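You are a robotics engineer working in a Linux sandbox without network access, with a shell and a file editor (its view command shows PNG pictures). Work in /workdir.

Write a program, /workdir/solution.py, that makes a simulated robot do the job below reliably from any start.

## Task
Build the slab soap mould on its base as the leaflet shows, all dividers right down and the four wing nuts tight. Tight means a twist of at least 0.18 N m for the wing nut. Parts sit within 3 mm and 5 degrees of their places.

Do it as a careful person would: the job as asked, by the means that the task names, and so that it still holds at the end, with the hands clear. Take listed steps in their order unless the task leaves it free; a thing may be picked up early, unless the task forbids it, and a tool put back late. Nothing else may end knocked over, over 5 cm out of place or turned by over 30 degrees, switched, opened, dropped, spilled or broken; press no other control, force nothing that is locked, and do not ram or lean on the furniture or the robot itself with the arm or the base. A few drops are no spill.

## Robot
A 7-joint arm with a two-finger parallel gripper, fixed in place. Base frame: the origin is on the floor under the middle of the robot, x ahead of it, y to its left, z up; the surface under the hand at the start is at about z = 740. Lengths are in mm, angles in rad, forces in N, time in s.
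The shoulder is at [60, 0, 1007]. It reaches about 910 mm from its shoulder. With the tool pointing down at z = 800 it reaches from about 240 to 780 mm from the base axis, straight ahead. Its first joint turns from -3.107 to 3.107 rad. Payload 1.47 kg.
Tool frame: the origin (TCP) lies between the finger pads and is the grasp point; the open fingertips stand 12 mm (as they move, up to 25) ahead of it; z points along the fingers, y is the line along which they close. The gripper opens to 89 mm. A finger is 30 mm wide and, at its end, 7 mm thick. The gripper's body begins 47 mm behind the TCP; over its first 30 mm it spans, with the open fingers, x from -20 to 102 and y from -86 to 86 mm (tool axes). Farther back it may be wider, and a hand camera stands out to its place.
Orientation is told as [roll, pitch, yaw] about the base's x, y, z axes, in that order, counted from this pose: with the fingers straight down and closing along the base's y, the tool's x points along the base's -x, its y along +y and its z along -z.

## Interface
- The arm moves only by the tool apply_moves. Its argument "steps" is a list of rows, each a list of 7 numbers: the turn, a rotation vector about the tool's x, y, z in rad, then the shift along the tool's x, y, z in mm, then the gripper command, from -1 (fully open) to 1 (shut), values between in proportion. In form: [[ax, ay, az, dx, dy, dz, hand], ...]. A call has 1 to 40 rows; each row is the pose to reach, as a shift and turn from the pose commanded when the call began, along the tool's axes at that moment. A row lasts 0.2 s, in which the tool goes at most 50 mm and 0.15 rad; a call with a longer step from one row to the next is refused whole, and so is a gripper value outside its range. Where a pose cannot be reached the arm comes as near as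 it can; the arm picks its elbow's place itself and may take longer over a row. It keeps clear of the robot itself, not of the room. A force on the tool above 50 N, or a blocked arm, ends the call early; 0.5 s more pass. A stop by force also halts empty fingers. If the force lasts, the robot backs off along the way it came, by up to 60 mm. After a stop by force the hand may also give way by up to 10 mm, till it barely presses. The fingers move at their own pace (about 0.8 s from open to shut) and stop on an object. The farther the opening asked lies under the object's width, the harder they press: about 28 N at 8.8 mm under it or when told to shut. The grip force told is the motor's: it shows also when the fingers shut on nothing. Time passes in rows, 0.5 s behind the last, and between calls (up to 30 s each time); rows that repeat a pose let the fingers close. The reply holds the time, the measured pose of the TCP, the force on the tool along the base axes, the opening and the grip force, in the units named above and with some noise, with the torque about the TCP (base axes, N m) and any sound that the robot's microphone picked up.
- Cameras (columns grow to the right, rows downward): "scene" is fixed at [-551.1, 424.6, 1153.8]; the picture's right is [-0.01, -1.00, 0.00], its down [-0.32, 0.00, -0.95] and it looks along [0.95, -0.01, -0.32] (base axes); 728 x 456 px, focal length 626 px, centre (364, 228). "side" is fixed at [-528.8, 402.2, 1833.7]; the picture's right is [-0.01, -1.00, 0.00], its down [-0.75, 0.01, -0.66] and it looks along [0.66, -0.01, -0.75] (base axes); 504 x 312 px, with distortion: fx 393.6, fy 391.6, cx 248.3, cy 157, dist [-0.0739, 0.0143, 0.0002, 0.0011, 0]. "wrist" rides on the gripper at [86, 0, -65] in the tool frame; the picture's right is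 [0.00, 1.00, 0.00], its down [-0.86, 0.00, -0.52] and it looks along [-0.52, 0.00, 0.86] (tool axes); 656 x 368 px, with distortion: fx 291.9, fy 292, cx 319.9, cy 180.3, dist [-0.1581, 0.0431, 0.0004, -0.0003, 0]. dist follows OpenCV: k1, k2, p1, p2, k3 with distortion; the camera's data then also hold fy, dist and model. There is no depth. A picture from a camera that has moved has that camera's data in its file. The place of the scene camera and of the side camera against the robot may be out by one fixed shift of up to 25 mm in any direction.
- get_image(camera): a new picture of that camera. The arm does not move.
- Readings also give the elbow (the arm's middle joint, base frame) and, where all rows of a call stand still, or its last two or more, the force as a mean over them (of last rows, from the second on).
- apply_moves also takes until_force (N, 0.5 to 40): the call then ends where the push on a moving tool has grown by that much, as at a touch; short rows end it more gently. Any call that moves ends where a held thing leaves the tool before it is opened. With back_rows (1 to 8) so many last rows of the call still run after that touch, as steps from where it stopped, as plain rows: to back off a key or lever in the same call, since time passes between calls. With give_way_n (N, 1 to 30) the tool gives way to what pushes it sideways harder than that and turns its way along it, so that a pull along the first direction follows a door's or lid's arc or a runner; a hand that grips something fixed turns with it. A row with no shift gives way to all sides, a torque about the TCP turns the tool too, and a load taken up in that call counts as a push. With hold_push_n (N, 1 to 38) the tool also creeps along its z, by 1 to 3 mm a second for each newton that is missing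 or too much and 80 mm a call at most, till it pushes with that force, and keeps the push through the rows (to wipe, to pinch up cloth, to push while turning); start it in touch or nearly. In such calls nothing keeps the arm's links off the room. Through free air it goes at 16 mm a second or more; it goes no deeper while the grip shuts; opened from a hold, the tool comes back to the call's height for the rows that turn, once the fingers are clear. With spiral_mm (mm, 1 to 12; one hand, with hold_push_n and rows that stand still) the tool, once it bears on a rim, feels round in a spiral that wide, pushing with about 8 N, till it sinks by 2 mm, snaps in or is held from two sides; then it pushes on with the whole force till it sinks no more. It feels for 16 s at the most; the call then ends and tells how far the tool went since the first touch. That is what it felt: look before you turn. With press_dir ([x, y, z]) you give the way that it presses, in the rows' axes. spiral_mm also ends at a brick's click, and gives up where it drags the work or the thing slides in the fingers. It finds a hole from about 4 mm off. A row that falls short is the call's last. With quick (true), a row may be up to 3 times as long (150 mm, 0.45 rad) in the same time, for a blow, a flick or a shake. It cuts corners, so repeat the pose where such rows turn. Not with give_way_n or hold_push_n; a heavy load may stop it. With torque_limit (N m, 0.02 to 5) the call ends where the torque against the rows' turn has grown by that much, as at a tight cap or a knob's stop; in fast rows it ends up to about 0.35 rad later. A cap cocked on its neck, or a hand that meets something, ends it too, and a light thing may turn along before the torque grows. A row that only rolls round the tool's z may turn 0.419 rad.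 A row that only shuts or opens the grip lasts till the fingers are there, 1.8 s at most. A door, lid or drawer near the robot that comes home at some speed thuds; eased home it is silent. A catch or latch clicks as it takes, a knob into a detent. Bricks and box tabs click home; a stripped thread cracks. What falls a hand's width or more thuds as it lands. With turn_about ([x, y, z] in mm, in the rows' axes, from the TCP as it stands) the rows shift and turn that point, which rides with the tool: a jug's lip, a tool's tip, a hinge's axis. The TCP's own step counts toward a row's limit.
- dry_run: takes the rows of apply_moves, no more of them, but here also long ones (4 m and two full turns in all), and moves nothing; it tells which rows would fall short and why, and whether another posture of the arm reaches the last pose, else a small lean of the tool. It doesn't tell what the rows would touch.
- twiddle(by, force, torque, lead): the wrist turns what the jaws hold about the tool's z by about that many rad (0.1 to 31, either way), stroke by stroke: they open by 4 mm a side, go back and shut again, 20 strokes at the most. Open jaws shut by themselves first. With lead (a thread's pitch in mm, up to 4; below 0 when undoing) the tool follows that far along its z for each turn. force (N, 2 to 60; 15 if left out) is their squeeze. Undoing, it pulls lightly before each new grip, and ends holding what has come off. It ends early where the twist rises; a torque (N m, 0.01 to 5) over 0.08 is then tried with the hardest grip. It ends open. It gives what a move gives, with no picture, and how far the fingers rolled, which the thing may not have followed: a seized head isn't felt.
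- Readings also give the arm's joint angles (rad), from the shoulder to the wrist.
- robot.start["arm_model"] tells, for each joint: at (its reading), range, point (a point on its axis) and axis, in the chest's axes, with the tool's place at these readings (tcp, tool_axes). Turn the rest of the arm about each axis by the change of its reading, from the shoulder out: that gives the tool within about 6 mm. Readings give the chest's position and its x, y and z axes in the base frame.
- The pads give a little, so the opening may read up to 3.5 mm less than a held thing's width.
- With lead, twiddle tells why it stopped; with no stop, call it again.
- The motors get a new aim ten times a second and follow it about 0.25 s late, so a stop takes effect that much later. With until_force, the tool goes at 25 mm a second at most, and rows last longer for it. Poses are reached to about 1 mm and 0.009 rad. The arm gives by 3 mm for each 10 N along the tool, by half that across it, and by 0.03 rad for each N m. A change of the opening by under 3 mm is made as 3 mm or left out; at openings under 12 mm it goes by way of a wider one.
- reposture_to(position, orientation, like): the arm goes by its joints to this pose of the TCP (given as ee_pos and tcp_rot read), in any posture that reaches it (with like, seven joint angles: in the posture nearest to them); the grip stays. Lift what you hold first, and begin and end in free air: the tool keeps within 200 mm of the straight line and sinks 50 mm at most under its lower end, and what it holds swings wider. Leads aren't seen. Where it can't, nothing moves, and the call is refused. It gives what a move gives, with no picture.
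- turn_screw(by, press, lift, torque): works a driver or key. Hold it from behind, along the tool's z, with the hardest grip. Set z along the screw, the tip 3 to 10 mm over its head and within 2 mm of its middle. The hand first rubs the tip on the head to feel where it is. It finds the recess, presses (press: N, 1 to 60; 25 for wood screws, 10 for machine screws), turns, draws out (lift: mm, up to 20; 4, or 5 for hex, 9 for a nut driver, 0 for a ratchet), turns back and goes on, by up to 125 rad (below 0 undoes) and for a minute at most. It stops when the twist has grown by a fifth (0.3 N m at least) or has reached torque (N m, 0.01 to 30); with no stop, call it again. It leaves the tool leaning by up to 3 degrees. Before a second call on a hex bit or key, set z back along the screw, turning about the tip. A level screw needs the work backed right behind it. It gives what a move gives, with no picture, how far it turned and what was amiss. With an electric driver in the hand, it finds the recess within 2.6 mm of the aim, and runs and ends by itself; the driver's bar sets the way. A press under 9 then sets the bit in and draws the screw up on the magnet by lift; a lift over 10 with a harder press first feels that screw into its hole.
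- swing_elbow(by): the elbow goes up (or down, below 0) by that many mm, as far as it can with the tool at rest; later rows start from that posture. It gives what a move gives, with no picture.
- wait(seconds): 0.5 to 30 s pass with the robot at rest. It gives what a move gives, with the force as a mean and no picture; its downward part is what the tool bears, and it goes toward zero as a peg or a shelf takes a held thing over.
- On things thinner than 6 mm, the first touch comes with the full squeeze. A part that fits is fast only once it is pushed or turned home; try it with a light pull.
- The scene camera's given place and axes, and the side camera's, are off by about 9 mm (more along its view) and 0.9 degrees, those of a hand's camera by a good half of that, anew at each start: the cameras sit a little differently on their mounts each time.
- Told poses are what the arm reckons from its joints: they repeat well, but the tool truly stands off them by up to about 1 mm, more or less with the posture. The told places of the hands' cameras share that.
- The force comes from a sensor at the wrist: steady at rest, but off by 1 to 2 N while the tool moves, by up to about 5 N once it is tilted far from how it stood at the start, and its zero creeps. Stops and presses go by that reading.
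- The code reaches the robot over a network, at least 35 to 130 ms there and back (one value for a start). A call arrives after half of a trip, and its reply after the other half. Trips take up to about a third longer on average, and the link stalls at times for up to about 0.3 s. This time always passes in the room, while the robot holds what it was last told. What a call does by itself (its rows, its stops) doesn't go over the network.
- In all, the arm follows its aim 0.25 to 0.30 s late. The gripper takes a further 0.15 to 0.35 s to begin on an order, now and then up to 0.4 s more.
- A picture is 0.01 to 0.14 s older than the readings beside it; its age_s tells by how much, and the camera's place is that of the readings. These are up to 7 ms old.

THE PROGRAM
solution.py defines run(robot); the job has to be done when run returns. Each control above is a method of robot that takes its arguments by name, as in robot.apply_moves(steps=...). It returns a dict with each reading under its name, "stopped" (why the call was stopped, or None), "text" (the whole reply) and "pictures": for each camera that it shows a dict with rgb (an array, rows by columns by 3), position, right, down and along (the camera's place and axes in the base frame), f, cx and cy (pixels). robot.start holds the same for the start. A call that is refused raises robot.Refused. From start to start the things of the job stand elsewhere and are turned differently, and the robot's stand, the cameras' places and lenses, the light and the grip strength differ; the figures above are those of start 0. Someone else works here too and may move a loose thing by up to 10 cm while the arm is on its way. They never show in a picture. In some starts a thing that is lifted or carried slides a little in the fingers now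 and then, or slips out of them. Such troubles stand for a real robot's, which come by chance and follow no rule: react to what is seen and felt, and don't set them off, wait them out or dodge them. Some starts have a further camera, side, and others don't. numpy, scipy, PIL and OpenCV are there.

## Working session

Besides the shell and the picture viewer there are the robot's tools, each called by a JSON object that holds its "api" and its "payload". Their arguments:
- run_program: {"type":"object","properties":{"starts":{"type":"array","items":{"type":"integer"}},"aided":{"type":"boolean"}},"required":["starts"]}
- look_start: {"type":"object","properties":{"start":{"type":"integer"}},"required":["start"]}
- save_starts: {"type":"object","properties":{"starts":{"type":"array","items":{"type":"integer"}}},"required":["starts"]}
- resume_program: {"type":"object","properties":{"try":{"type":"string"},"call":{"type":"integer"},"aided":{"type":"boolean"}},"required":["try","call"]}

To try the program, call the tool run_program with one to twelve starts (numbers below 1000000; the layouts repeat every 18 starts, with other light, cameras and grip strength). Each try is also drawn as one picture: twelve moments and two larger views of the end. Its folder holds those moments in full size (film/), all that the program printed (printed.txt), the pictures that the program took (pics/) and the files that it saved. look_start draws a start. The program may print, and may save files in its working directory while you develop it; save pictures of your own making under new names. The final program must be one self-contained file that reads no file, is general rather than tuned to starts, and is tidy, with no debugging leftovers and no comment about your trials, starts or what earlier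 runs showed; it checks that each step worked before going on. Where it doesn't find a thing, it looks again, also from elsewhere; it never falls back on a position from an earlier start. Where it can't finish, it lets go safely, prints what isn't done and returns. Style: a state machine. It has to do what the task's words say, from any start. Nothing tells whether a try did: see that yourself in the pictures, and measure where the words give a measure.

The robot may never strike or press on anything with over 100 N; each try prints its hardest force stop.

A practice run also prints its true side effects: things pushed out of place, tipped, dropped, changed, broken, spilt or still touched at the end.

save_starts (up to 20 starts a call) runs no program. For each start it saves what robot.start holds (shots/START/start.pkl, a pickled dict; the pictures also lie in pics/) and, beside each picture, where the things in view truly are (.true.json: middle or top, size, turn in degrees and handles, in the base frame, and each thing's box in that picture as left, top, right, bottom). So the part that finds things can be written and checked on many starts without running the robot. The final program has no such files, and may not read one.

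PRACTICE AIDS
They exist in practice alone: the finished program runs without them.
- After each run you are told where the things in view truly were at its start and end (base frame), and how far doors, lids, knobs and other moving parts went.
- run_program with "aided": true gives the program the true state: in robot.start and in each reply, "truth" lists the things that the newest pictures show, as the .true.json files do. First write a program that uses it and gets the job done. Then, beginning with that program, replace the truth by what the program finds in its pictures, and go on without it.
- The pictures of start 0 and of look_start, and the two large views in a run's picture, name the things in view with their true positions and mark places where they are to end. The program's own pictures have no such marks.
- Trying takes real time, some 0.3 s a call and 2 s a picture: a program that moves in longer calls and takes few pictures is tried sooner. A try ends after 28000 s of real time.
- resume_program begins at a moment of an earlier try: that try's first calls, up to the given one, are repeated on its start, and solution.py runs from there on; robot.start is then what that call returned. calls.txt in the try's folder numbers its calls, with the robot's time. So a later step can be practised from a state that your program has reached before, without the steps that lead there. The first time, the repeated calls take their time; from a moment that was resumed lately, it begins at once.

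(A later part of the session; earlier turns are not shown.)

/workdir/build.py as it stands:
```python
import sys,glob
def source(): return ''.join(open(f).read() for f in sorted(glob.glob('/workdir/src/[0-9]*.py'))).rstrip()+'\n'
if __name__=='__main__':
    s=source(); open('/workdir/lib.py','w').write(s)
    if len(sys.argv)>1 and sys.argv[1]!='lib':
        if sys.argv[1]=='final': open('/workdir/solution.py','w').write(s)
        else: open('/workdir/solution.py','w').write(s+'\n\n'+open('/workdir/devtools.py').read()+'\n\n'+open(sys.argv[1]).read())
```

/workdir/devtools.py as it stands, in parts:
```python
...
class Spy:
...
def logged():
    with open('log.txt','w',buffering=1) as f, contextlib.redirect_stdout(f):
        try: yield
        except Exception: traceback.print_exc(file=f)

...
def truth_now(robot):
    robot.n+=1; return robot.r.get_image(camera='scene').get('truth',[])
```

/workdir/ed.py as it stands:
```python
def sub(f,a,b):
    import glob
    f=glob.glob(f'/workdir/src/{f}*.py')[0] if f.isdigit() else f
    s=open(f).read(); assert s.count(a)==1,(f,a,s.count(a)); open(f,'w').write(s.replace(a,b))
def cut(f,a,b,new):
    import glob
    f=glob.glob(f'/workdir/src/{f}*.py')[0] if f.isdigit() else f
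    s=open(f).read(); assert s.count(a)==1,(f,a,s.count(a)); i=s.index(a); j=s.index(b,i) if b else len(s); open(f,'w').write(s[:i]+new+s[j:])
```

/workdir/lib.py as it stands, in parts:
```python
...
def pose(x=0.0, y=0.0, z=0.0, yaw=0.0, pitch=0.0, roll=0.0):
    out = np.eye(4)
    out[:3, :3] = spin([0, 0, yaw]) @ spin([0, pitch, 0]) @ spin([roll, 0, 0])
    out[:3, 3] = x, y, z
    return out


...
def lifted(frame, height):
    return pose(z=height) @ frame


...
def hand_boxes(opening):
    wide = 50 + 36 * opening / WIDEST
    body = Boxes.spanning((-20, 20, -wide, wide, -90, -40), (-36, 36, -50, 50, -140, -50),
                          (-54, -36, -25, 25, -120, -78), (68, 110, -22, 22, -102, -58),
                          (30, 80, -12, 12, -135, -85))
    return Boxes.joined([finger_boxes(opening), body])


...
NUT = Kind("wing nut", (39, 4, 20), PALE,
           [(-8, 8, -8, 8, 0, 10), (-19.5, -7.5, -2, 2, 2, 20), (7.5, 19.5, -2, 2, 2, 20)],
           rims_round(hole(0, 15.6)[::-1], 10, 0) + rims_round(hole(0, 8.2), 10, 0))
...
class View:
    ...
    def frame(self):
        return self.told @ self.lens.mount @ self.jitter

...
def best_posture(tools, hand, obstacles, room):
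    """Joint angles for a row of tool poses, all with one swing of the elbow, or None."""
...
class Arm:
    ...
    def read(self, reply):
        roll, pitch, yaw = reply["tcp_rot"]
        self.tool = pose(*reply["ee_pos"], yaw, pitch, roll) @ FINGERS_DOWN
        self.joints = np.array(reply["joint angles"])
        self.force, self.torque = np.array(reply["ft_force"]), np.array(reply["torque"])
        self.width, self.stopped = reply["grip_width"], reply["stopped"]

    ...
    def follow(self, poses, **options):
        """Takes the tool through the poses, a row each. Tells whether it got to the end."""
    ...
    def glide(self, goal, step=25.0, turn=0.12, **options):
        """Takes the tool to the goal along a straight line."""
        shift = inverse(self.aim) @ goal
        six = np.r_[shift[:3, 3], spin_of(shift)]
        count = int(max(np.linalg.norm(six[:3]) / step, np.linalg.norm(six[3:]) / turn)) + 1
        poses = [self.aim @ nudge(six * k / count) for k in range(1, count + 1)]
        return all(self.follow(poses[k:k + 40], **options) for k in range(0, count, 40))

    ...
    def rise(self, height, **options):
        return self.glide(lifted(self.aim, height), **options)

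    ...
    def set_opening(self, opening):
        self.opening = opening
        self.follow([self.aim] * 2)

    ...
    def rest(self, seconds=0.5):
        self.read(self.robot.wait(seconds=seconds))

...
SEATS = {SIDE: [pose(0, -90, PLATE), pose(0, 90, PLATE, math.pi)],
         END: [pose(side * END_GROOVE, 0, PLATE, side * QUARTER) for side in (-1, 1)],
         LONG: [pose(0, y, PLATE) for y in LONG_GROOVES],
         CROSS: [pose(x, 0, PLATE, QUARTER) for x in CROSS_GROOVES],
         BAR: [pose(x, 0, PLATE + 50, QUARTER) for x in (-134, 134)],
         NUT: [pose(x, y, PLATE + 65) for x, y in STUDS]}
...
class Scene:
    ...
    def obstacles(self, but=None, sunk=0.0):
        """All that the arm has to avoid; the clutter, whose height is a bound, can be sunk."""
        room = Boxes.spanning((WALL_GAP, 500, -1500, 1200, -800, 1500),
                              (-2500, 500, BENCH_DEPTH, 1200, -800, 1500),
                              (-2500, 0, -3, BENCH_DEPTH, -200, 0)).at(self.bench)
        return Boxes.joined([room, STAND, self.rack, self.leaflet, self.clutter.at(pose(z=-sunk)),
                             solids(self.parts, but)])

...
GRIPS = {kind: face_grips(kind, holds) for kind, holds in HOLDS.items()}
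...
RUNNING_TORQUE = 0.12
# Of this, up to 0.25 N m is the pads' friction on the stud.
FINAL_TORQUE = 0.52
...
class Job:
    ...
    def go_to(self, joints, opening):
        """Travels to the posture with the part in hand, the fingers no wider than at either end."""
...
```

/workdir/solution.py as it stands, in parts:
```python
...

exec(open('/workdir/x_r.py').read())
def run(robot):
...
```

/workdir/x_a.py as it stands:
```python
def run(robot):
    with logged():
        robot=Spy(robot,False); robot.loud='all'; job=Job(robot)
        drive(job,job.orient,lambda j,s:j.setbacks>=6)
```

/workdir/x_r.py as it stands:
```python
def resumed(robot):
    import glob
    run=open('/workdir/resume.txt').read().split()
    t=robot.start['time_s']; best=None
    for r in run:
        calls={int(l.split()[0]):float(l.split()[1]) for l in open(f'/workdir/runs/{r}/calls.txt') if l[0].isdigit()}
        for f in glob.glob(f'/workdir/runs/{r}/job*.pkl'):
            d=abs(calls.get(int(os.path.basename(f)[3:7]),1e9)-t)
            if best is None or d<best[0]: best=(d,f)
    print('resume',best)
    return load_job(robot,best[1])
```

{"api": "resume_program", "payload": {"try": "041_start37", "call": 791, "aided": true}}

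```text
start 37: the program ran to its end; ended at 1575 s after 151 calls; force stops 0; side effects: none; picture: runs/046_start37/film.png
truly, at the start (base frame, mm): mould base middle [383.0, 386.0, 791.0], turned -45.0 degrees; side board middle [220.0, 528.0, 765.0], turned -137.0 degrees; end board middle [107.0, 577.0, 765.0], turned -130.0 degrees; clamp bar middle [222.0, 239.0, 747.0], turned 45.0 degrees; side board middle [139.0, 543.0, 765.0], turned -136.0 degrees; end board middle [92.0, 666.0, 765.0], turned -135.0 degrees; clamp bar middle [413.0, 150.0, 747.0], turned 44.0 degrees; long divider middle [614.0, 157.0, 779.0], turned 45.0 degrees; long divider middle [636.0, 134.0, 779.0], turned 45.0 degrees; cross divider middle [523.0, 247.0, 779.0], turned 45.0 degrees; cross divider middle [546.0, 225.0, 779.0], turned 45.0 degrees; cross divider middle [569.0, 202.0, 779.0], turned 45.0 degrees; cross divider middle [591.0, 180.0, 779.0], turned 45.0 degrees; wing nut middle [445.0, 30.0, 748.0], turned -23.0 degrees; wing nut middle [473.0, -14.0, 750.0], turned 30.0 degrees; wing nut middle [532.0, 18.0, 750.0], turned 37.0 degrees
truly, at the end (base frame, mm): mould base middle [383.0, 385.0, 791.0], turned -45.0 degrees; side board middle [319.0, 321.0, 787.0], turned -45.0 degrees; end board middle [302.0, 465.0, 787.0], turned -135.0 degrees; clamp bar middle [477.0, 291.0, 819.0], turned 135.0 degrees; side board middle [447.0, 449.0, 787.0], turned 135.0 degrees; end board middle [463.0, 304.0, 787.0], turned 45.0 degrees; clamp bar middle [288.0, 480.0, 819.0], turned 135.0 degrees; long divider middle [402.0, 404.0, 795.0], turned 135.0 degrees; long divider middle [364.0, 366.0, 795.0], turned 135.0 degrees; cross divider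 middle [336.0, 431.0, 795.0], turned -135.0 degrees; cross divider middle [429.0, 338.0, 795.0], turned -135.0 degrees; cross divider middle [367.0, 401.0, 795.0], turned -135.0 degrees; cross divider middle [398.0, 370.0, 795.0], turned 45.0 degrees; wing nut middle [541.0, 354.0, 837.0], turned -85.0 degrees; wing nut middle [225.0, 417.0, 837.0], turned -54.0 degrees; wing nut middle [414.0, 227.0, 837.0], turned -78.0 degrees
```

```bash
cd /workdir && cat $(ls -d runs/04*_start37 | tail -1)/log.txt
```

```text
resume (0.0, '/workdir/runs/041_start37/job0791_choose.pkl')
nut [541.0, 354.0, 837.0] 1 38.4 0.17/0 0.22/0 0.26/0 0.22/0 0.18/-1 0.14/-1 0.24/-1 0.27/-1 0.18/-1 0.20/-1 0.18/-2 0.16/-2 0.14/-2 0.15/-2 0.18/-2 0.21/-2 0.12/-2 0.10/-2 0.11/-2 0.11/-2 0.05/-2 -0.03/-2 0.10/-2 -0.01/-2
nut [224.0, 417.0, 837.0] 1 38.4 0.07/0 0.18/0 0.10/0 0.18/0 0.20/-1 0.16/-1 0.25/-1 0.17/-1 0.23/-1 0.33/-2 0.13/-2 0.12/-2 0.24/-2 0.23/-2 0.08/-2 0.13/-2 0.06/-2 0.16/-2 0.07/-2 0.16/-2 0.14/-2 0.11/-2 0.01/-2 0.05/-2
nut [414.0, 227.0, 837.0] -1 38.7 -0.22/0 -0.12/1 -0.22/1 -0.12/1 -0.25/2 -0.16/2 -0.18/2 -0.21/3 -0.15/3 -0.18/3 -0.23/4 -0.13/5 -0.16/5 -0.17/5 -0.10/6 -0.15/7 -0.17/7 -0.14/8
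```

```bash
cd /workdir && cat > x_f.py <<'E'
exec(open('/workdir/x_r.py').read())
def run(robot):
    with logged():
        robot=Spy(robot,False); robot.loud=()
        job,state=resumed(robot); arm=job.arm; sc=job.scene
        T=[t for t in truth_now(robot) if t['name']=='wing nut']
        g=GRIPS[NUT][0]
        for k,t in enumerate(T):
            seat=min(SEATS[NUT],key=lambda s:np.linalg.norm((sc.base.frame@s)[:2,3]-t['centre'][:2])); f=sc.base.frame@seat
            cands=[pose(*f[:3,3],np.radians(t['yaw'])+fl)@g.tool for fl in (0,math.pi)]
            js=[(best_posture(lifted(c,60),hand_boxes(30),sc.obstacles(),1),c) for c in cands]
            j,c=min([a for a in js if a[0] is not None],key=lambda a:abs(a[0][0][6]))
            job.go_to(j[0],30); arm.glide(c,step=5,until_force=5); arm.rest(1); m0=arm.torque[2]; arm.set_opening(0)
            def go(sign,n,step):
                out=[]
                for i in range(n):
                    arm.follow([arm.aim@pose(yaw=sign*step)]*3); m=arm.torque[2]-m0
                    y=min((u for u in truth_now(robot) if u['name']=='wing nut'),key=lambda u:np.linalg.norm(np.subtract(u['centre'],t['centre'])))['yaw']
                    out.append(f'{m:.2f}/{y-t["yaw"]:.0f}/{arm.width:.1f}'+('!' if 'heard' in robot.last['text'] else ''))
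                print('nut',t['centre'],sign,' '.join(out))
            if k==0: go(1,30,0.03)
            if k==1: go(-1,26,0.05); go(1,40,0.05)
            if k==2: break
            arm.set_opening(30); arm.rise(65)
E
python3 build.py x_f.py
```

```text
(no output)
```

{"api": "resume_program", "payload": {"try": "041_start37", "call": 791, "aided": true}}

```text
start 37: the program ran to its end; ended at 1616 s after 210 calls; force stops 0; side effects: slab base is still touched; picture: runs/047_start37/film.png
truly, at the start (base frame, mm): mould base middle [383.0, 386.0, 791.0], turned -45.0 degrees; side board middle [220.0, 528.0, 765.0], turned -137.0 degrees; end board middle [107.0, 577.0, 765.0], turned -130.0 degrees; clamp bar middle [222.0, 239.0, 747.0], turned 45.0 degrees; side board middle [139.0, 543.0, 765.0], turned -136.0 degrees; end board middle [92.0, 666.0, 765.0], turned -135.0 degrees; clamp bar middle [413.0, 150.0, 747.0], turned 44.0 degrees; long divider middle [614.0, 157.0, 779.0], turned 45.0 degrees; long divider middle [636.0, 134.0, 779.0], turned 45.0 degrees; cross divider middle [523.0, 247.0, 779.0], turned 45.0 degrees; cross divider middle [546.0, 225.0, 779.0], turned 45.0 degrees; cross divider middle [569.0, 202.0, 779.0], turned 45.0 degrees; cross divider middle [591.0, 180.0, 779.0], turned 45.0 degrees; wing nut middle [445.0, 30.0, 748.0], turned -23.0 degrees; wing nut middle [473.0, -14.0, 750.0], turned 30.0 degrees; wing nut middle [532.0, 18.0, 750.0], turned 37.0 degrees
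truly, at the end (base frame, mm): mould base middle [382.0, 385.0, 791.0], turned -45.0 degrees; side board middle [318.0, 321.0, 787.0], turned -45.0 degrees; end board middle [302.0, 465.0, 787.0], turned -135.0 degrees; clamp bar middle [476.0, 290.0, 819.0], turned 135.0 degrees; side board middle [446.0, 449.0, 787.0], turned 135.0 degrees; end board middle [462.0, 304.0, 787.0], turned 45.0 degrees; clamp bar middle [287.0, 480.0, 819.0], turned 135.0 degrees; long divider middle [401.0, 404.0, 795.0], turned 135.0 degrees; long divider middle [363.0, 365.0, 795.0], turned 135.0 degrees; cross divider middle [336.0, 431.0, 795.0], turned -135.0 degrees; cross divider middle [429.0, 338.0, 795.0], turned -135.0 degrees; cross divider middle [367.0, 400.0, 795.0], turned -135.0 degrees; cross divider middle [398.0, 370.0, 795.0], turned 45.0 degrees; wing nut middle [541.0, 353.0, 837.0], turned -114.0 degrees; wing nut middle [224.0, 417.0, 837.0], turned -78.0 degrees; wing nut middle [413.0, 226.0, 837.0], turned -86.0 degrees
```

```bash
cd /workdir && cat $(ls -d runs/04*_start37 | tail -1)/log.txt
```

```text
resume (0.0, '/workdir/runs/041_start37/job0791_choose.pkl')
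nut [541.0, 354.0, 837.0] 1 0.01/0/7.5 -0.01/0/7.5 0.01/0/7.2 0.05/0/7.2 0.26/0/8.1 0.43/-1/8.1 0.48/-2/8.4 0.51/-4/8.4 0.51/-5/8.4 0.54/-7/8.4 0.57/-9/8.4 0.58/-10/8.4 0.64/-12/8.4 0.62/-13/8.7 0.70/-15/8.7 0.74/-17/8.7 0.72/-18/8.7 0.77/-20/8.7 0.78/-21/8.7 0.84/-23/8.7 0.85/-24/9.3 0.93/-25/9.6 0.82/-26/9.9 0.87/-26/10.8 0.90/-27/11.1 0.85/-28/12.0 0.86/-28/12.3 0.91/-29/13.2 0.89/-30/13.5 0.93/-31/14.1
nut [224.0, 417.0, 837.0] -1 -0.04/0/7.5 -0.05/0/7.5 -0.21/0/8.1 -0.36/2/8.4 -0.32/5/8.1 -0.30/8/8.1 -0.24/11/8.1 -0.26/14/8.1 -0.27/17/8.1 -0.24/20/7.5 -0.21/23/7.5 -0.20/26/7.5 -0.14/29/7.5 -0.12/32/7.5 -0.09/35/7.5 -0.09/38/7.5 -0.06/41/7.5 -0.05/44/7.2 -0.10/47/7.2 -0.07/50/7.5 -0.10/53/7.5 -0.09/56/7.5 -0.08/58/7.5 -0.08/61/7.5 -0.02/64/7.5 -0.04/67/7.5
nut [224.0, 417.0, 837.0] 1 0.05/67/7.5 0.05/67/7.5 0.05/67/7.5 0.02/67/7.5 0.03/67/7.5 0.02/64/7.5 0.03/61/7.2 0.09/59/7.2 0.09/56/7.2 0.10/53/7.5 0.08/50/7.5 0.06/47/7.5 0.08/44/7.5 0.06/42/7.5 0.10/39/7.5 0.12/36/7.5 0.08/33/7.5 0.14/31/7.5 0.18/28/7.5 0.24/25/7.5 0.24/23/7.5 0.25/20/8.1 0.24/17/8.1 0.28/15/8.1 0.29/12/8.1 0.31/9/8.1 0.38/6/8.1 0.28/4/8.1 0.39/1/8.1 0.43/-2/8.4 0.52/-4/8.4 0.51/-7/8.4 0.64/-10/8.4 0.59/-12/8.4 0.73/-15/8.7 0.80/-18/8.7 0.84/-21/8.7 0.85/-23/8.7 0.87/-24/9.6 0.84/-26/10.8
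```

View /workdir/runs/041_start31/film.png

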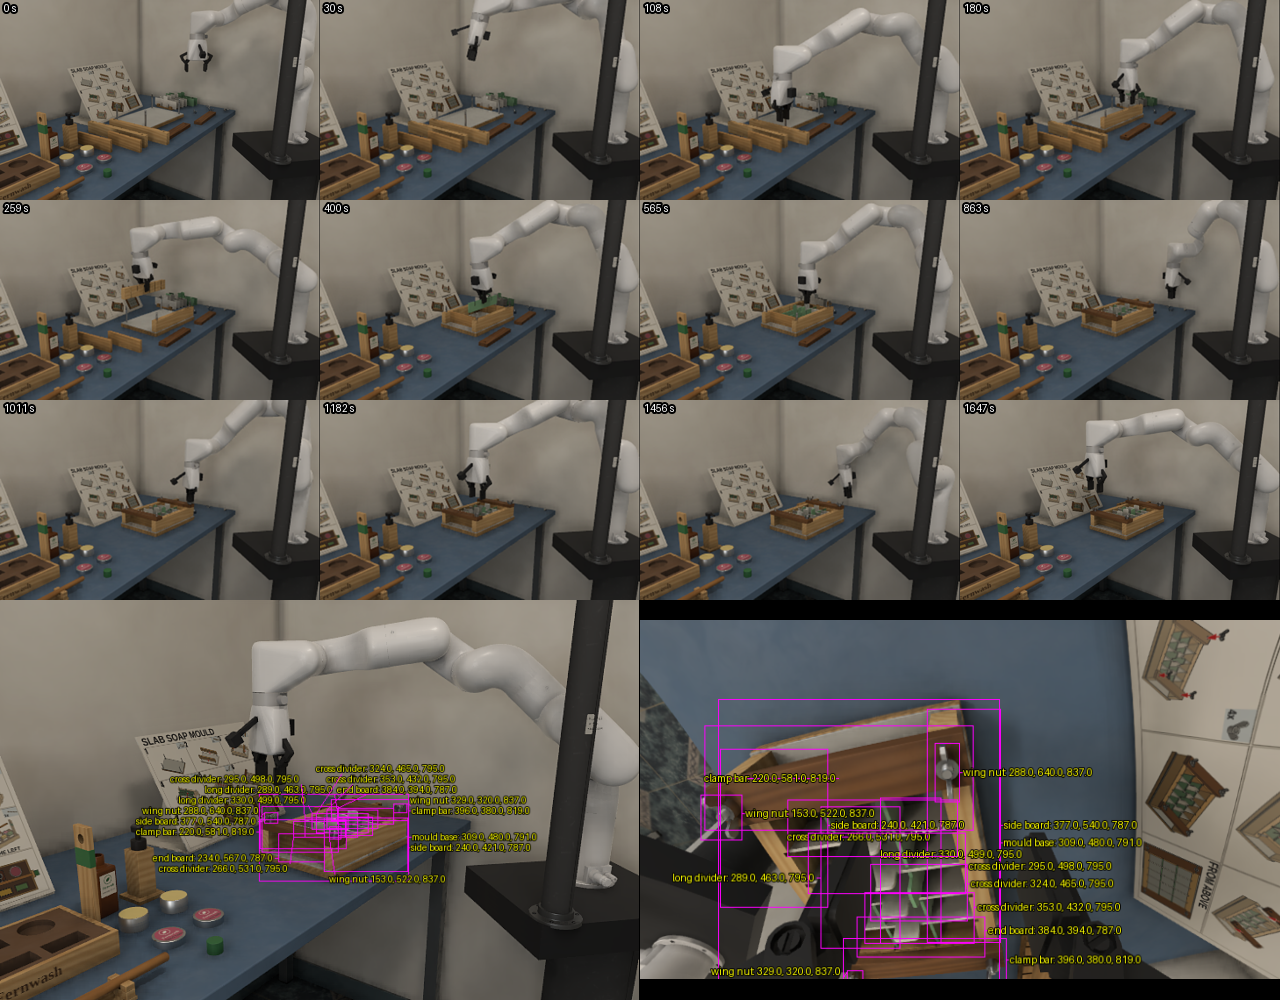

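```bash
cd /workdir && ls runs/041_start31 | grep -v pkl; ls runs/041_start31/film; cat src/50_finding.py
```

```text
calls.txt
film
film.png
log.txt
pics
printed.txt
solution.py
00_0s.png
01_30s.png
02_108s.png
03_180s.png
04_259s.png
05_400s.png
06_565s.png
07_863s.png
08_1011s.png
09_1182s.png
10_1456s.png
11_1647s.png
# ---------------------------------------------------------------- finding things

BENCH_DEPTH = 700.0
BENCH_SPAN = 1100.0
RELIEF_CELL = 3.0
WALL_GAP = 18.0


def balance_on_brightest(views):
    """Sets a first white balance: the brighter pixels are mostly wall, paper and base."""
    light = np.concatenate([view.light[::3, ::3].reshape(-1, 3) for view in views])
    total = light.sum(1)
    views[0].lens.gain /= np.median(light[total > np.percentile(total, 70)], 0)


def bench_colour(view):
    """Mask of the pixels that have the blue of the bench."""
    red, green, blue = np.moveaxis(cv2.GaussianBlur(view.light, (0, 0), 0.8) + 0.004, -1, 0)
    return (blue > 1.75 * red) & (blue > 1.3 * green) & (blue > 0.03)


def level_grid(frame, x0, x1, y0, y1, cell, height=0.0):
    """Points of a level grid in the frame; its columns run along x and its rows along y."""
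    x, y = np.meshgrid(np.arange(x0, x1, cell), np.arange(y0, y1, cell))
    return place(frame, np.dstack([x, y, np.full_like(x, height)]))


def find_bench(views):
    """Pose of the bench: origin at its near right corner, x to the right, y to the back."""
    grid = level_grid(pose(z=TABLE), -400, 1150, -700, 1150, 3.0)
    seen = np.array([view.at(bench_colour(view), grid) for view in views])
    blue = (np.nan_to_num(seen) > 0.5).any(0)
    blue = ndimage.binary_opening(blue, iterations=2)
    labels, _ = ndimage.label(ndimage.binary_dilation(blue, iterations=8))
    sizes = np.bincount(labels[blue], minlength=2)
    if sizes.max() < 3000:
        raise Setback("the bench is not to be seen")
    points = grid[blue & (labels == sizes.argmax())][:, :2]
    best = (0, None)
    for yaw in np.radians(np.arange(-180, 45, 0.5)):
        depth = points @ [-math.sin(yaw), math.cos(yaw)]
        before = np.cumsum(np.bincount(np.int32(np.maximum(depth, 0) / 2), minlength=350))
        sharpness = before[56:350] - 1.3 * before[50:344]
        if sharpness.max() > best[0]:
            right = np.sort(points @ [math.cos(yaw), math.sin(yaw)])[-10]
            front = 2 * (51 + sharpness.argmax())
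            best = (sharpness.max(), pose(z=TABLE, yaw=yaw) @ pose(right, front))
    return best[1]


def aimed_at(point, distance, yaw, pitch):
    """Tool pose whose camera looks at the point; the camera stands out towards yaw.

    The pitch swings the fingertips towards the camera's side: at 0.54 it looks straight down.
    """
    tool = pose(yaw=yaw + math.pi, pitch=pitch) @ FINGERS_DOWN
    camera = tool @ CAMERA_IN_TOOL
    return pose(*(point - distance * camera[:3, 2] - camera[:3, 3])) @ tool


def blend(views, values, grid):
    """The mean of the views' values at a level grid; steep and near views count most."""
    total, weights = 0.0, 1e-12
    for view, value in zip(views, values):
        way = view.eye - grid
        weight = np.isfinite(value) * (300 * way[..., 2] / (way ** 2).sum(-1)) ** 6
        total, weights = total + np.nan_to_num(value) * weight, weights + weight
    return np.float32(np.where(weights > 1e-6, total / weights, np.nan))


def top_view(views, tint, grid):
    """What the views show at a level grid, under a tint; NaN where none shows it."""
    return blend(views, (view.at(view.tinted(tint), grid) for view in views), grid)


def oblongs(image, length, width, band, count):
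    """The likeliest places of a bright oblong in an image: (column, row, angle), best first."""
    side = int(np.hypot(*image.shape))
    middle = np.array(image.shape[::-1]) / 2
    image = np.nan_to_num(image, nan=np.nanmedian(image))
    found = []
    for angle in np.arange(-math.pi / 2, math.pi / 2, min(0.04, 3.5 / length)):
        turn = spin([0, 0, angle])[:2, :2]
        back = np.c_[turn, middle - turn @ [side / 2, side / 2]]
        turned = cv2.warpAffine(image, back, (side, side), borderMode=cv2.BORDER_REPLICATE,
                                flags=cv2.INTER_LINEAR | cv2.WARP_INVERSE_MAP)
        along = cv2.blur(turned, (int(length / 3) | 1, 1))
        across = cv2.blur(turned, (1, int(width * 0.8) | 1))
        along = np.tanh(4 * (np.roll(along, -band, 0) - np.roll(along, band, 0)))
        across = np.tanh(4 * (np.roll(across, -band - 1, 1) - np.roll(across, band + 1, 1)))
        steps = [-sign * np.roll(along, (-sign * round(width / 2), round(k * length / 3)), (0, 1))
                 for sign in (-1, 1) for k in (-1, 0, 1)]
        steps += [-sign * np.roll(across, -sign * round(length / 2), 1) for sign in (-1, 1)]
        score = np.minimum.reduce(steps) + sum(steps) / 8
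        for _ in range(count):
            _, best, _, (x, y) = cv2.minMaxLoc(score)
            found.append((best, *(back @ [x, y, 1]), angle))
            cv2.circle(score, (x, y), int(width / 2 + 8), -9.0, -1)
    picked = []
    for _, x, y, angle in sorted(found, reverse=True):
        if len(picked) < count and all(math.hypot(x - a, y - b) > width / 2 + 8
                                       for a, b, _ in picked):
            picked.append((x, y, angle))
    return picked


def face_grooves(part, views):
    """Turns a board's pose round if the pictures show its grooves on the other side."""
    grooves = CROSS_GROOVES + (-END_GROOVE, END_GROOVE) if part.kind is SIDE else LONG_GROOVES
    inset = part.kind.size[1] / 2 - 2
    spots = place(part.frame, [[(x, y, 50) for x in grooves] for y in (inset, -inset)])
    grooved, plain = top_view(views, WOOD.tint, spots)
    if np.nansum(grooved - plain) > 0:
        part.frame = part.frame @ pose(yaw=math.pi)


def candidates(kind, count, views, area):
    """Rough places of parts of a kind in an area, given as (pose, x0, x1, y0, y1)."""
    frame, x0, x1, y0, y1 = area
    length, width, height = kind.size
    foot, height = (RACK_FLOOR, 46.0) if kind in DIVIDERS else (0.0, height)
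    cell = min(max(width / 6, 1.0), 4.0 if kind is BASE else 2.0)
    grid = level_grid(frame, x0, x1, y0, y1, cell, foot + height)
    image = top_view(views, kind.material.tint, grid)
    if not np.isfinite(image).any():
        return []
    return [Part(kind, frame @ pose(x0 + column * cell, y0 + row * cell, foot, angle))
            for column, row, angle in oblongs(image, length / cell, width / cell, 2, count)]


def find_base(views, area):
    """Finds the base, and learns from it how the wrist camera sits and what is white."""
    lens = views[0].lens
    for base in candidates(BASE, 3, views, area):
        fit([base], views, NOTHING, on_table(6, 0.015))
        calibrate([base], views, (8, 5, 3, 2, 1.2))
        if fit([base], views, NOTHING, on_table(1, 0.005)) > 0.7:
            plate = level_grid(base.frame, -110, 110, -70, 70, 10, PLATE)
            lens.gain /= [np.nanmedian(top_view(views, tint, plate)) for tint in np.eye(3)]
            return base
        lens.mount = np.eye(4)
    raise Setback("the base is not to be seen")


def share_of_top(part, views, masks):
    """The share of the part's top that lies in the masks, one for each view."""
    kind = part.kind
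    top = place(part.frame, kind.points + kind.inward * min(kind.size[1] / 2, 5))[None]
    inside = blend(views, (view.at(mask, top) for view, mask in zip(views, masks)), top)
    return (inside > 0.5).sum() / max(np.isfinite(inside).sum(), inside.size / 4)


def find_parts(kind, count, views, area, known):
    """Looks for up to so many parts of a kind besides the known ones."""
    rated = []
    for part in candidates(kind, count + 4, views, area):
        if kind in (SIDE, END):
            fit([part], views, solids(known), on_table(2, 0.015))
            face_grooves(part, views)
        rated.append((fit([part], views, solids(known), on_table(2, 0.015)), part))
    parts, coloured = [], [view.likeness(kind.material) > 0.4 for view in views]
    for share, part in sorted(rated, key=lambda pair: -pair[0]):
        is_free = part.solid.gaps(solids([*known, *parts])).min() > -1.5
        if share > 0.5 and is_free and share_of_top(part, views, coloured) > 0.9:
            parts.append(part)
    return parts[:count]


def relief(views, bench):
    """A grid over the bench, and the heights under which no view sees through to its blue."""
    grid = level_grid(bench, -BENCH_SPAN, -10, 12, BENCH_DEPTH - 20, RELIEF_CELL)
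    clear = [ndimage.binary_erosion(bench_colour(view)) & ~view.cover(view.hand) for view in views]
    heights = np.zeros(grid.shape[:2])
    solid = np.argwhere(heights == 0)
    for height in range(2, 280, 8):
        for view, mask in zip(views, clear):
            pixels = view.project(grid[tuple(solid.T)] + UP * height)
            free = view.shows(pixels)
            free[free] = mask[tuple(np.int32(np.round(pixels[free])).T[::-1])]
            solid = solid[~free]
        heights[tuple(solid.T)] = height + 8
    return grid, heights


def leaflet_at(points, bench):
    """The leaning leaflet's boxes, if the footprint has its long straight front edge."""
    x, y = place(inverse(bench), points)[:, :2].T
    columns = np.int32(np.round((x - x.min()) / RELIEF_CELL))
    front = ndimage.minimum(y, columns, np.arange(columns.max() + 1))
    if not 380 < len(front) * RELIEF_CELL < 520:
        return None
    along = x.min() + RELIEF_CELL * np.arange(len(front))
    slope = np.median(front[50:-15] - front[15:-50]) / (35 * RELIEF_CELL)
    line = np.median(front - slope * along) + slope * along
    on_line = np.flatnonzero(abs(front - line) < 6)
    if len(on_line) < 0.6 * len(front):
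        return None
    first, last = on_line[[0, -1]]
    foot = bench @ pose(along[first], line[first], yaw=math.atan(slope), roll=math.radians(62))
    width = max(math.hypot(along[last] - along[first], line[last] - line[first]), 420)
    return Boxes.spanning((0, width, 0, 305, -120, 0)).at(foot)


def columns_over(points, heights, bench):
    """Upright boxes, side by side, round a thing of unknown shape."""
    local = place(inverse(bench), points)[:, :2]
    tiles = np.floor((local - local.max(0)) / 27 - 1e-6)
    spans = []
    for tile in np.unique(tiles, axis=0):
        inside = (tiles == tile).all(1)
        (x0, y0), (x1, y1) = local[inside].min(0), local[inside].max(0)
        if np.linalg.norm(points[inside][0, :2] - SHOULDER[:2]) < 950:
            spans.append((x0, x1, y0, y1, 0, np.percentile(heights[inside], 90)))
    return Boxes.spanning(*spans).at(bench)


def footprint(boxes, grid, margin):
    """Mask of the grid's points that lie under the boxes or within the margin of them."""
    mask = np.zeros(grid.shape[:2], bool)
    for frame, half in zip(boxes.frames, boxes.halves):
        level = inverse(pose(*frame[:3, 3], heading(frame)))
        extent = abs(level @ frame)[:2, :3] @ half
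        mask |= (abs(place(level, grid)[..., :2]) < extent + margin).all(-1)
    return mask


def other_things(views, bench, known):
    """Boxes round the leaflet, and round whatever else stands besides the known boxes."""
    grid, heights = relief(views, bench)
    unknown = (heights > 0) & ~footprint(known, grid, 16)
    labels, count = ndimage.label(ndimage.binary_opening(unknown, iterations=2))
    leaflets, clutter = [], []
    for label in range(1, count + 1):
        points, tops = grid[labels == label], heights[labels == label]
        is_small = np.ptp(points, axis=0).max() < 60 and np.median(tops) < 30
        is_thin = ndimage.distance_transform_edt(labels == label).max() * RELIEF_CELL <= 12
        is_wall = place(inverse(bench), points)[:, 0].min() > -60
        if is_small or is_thin or is_wall:
            continue
        leaflet = np.median(tops) > 50 and leaflet_at(points, bench)
        if leaflet:
            leaflets.append(leaflet)
        else:
            clutter.append(columns_over(points, tops, bench))
    return Boxes.joined(leaflets), Boxes.joined(clutter)
```

```bash
cd /workdir && python3 - <<'E'
from ed import *
sub('80','# Of this, up to 0.25 N m is the pads\' friction on the stud.','# Of this, about 0.1 N m is the pads\' friction on the stud.')
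E
python3 build.py x_a.py
```

```text
(no output)
```

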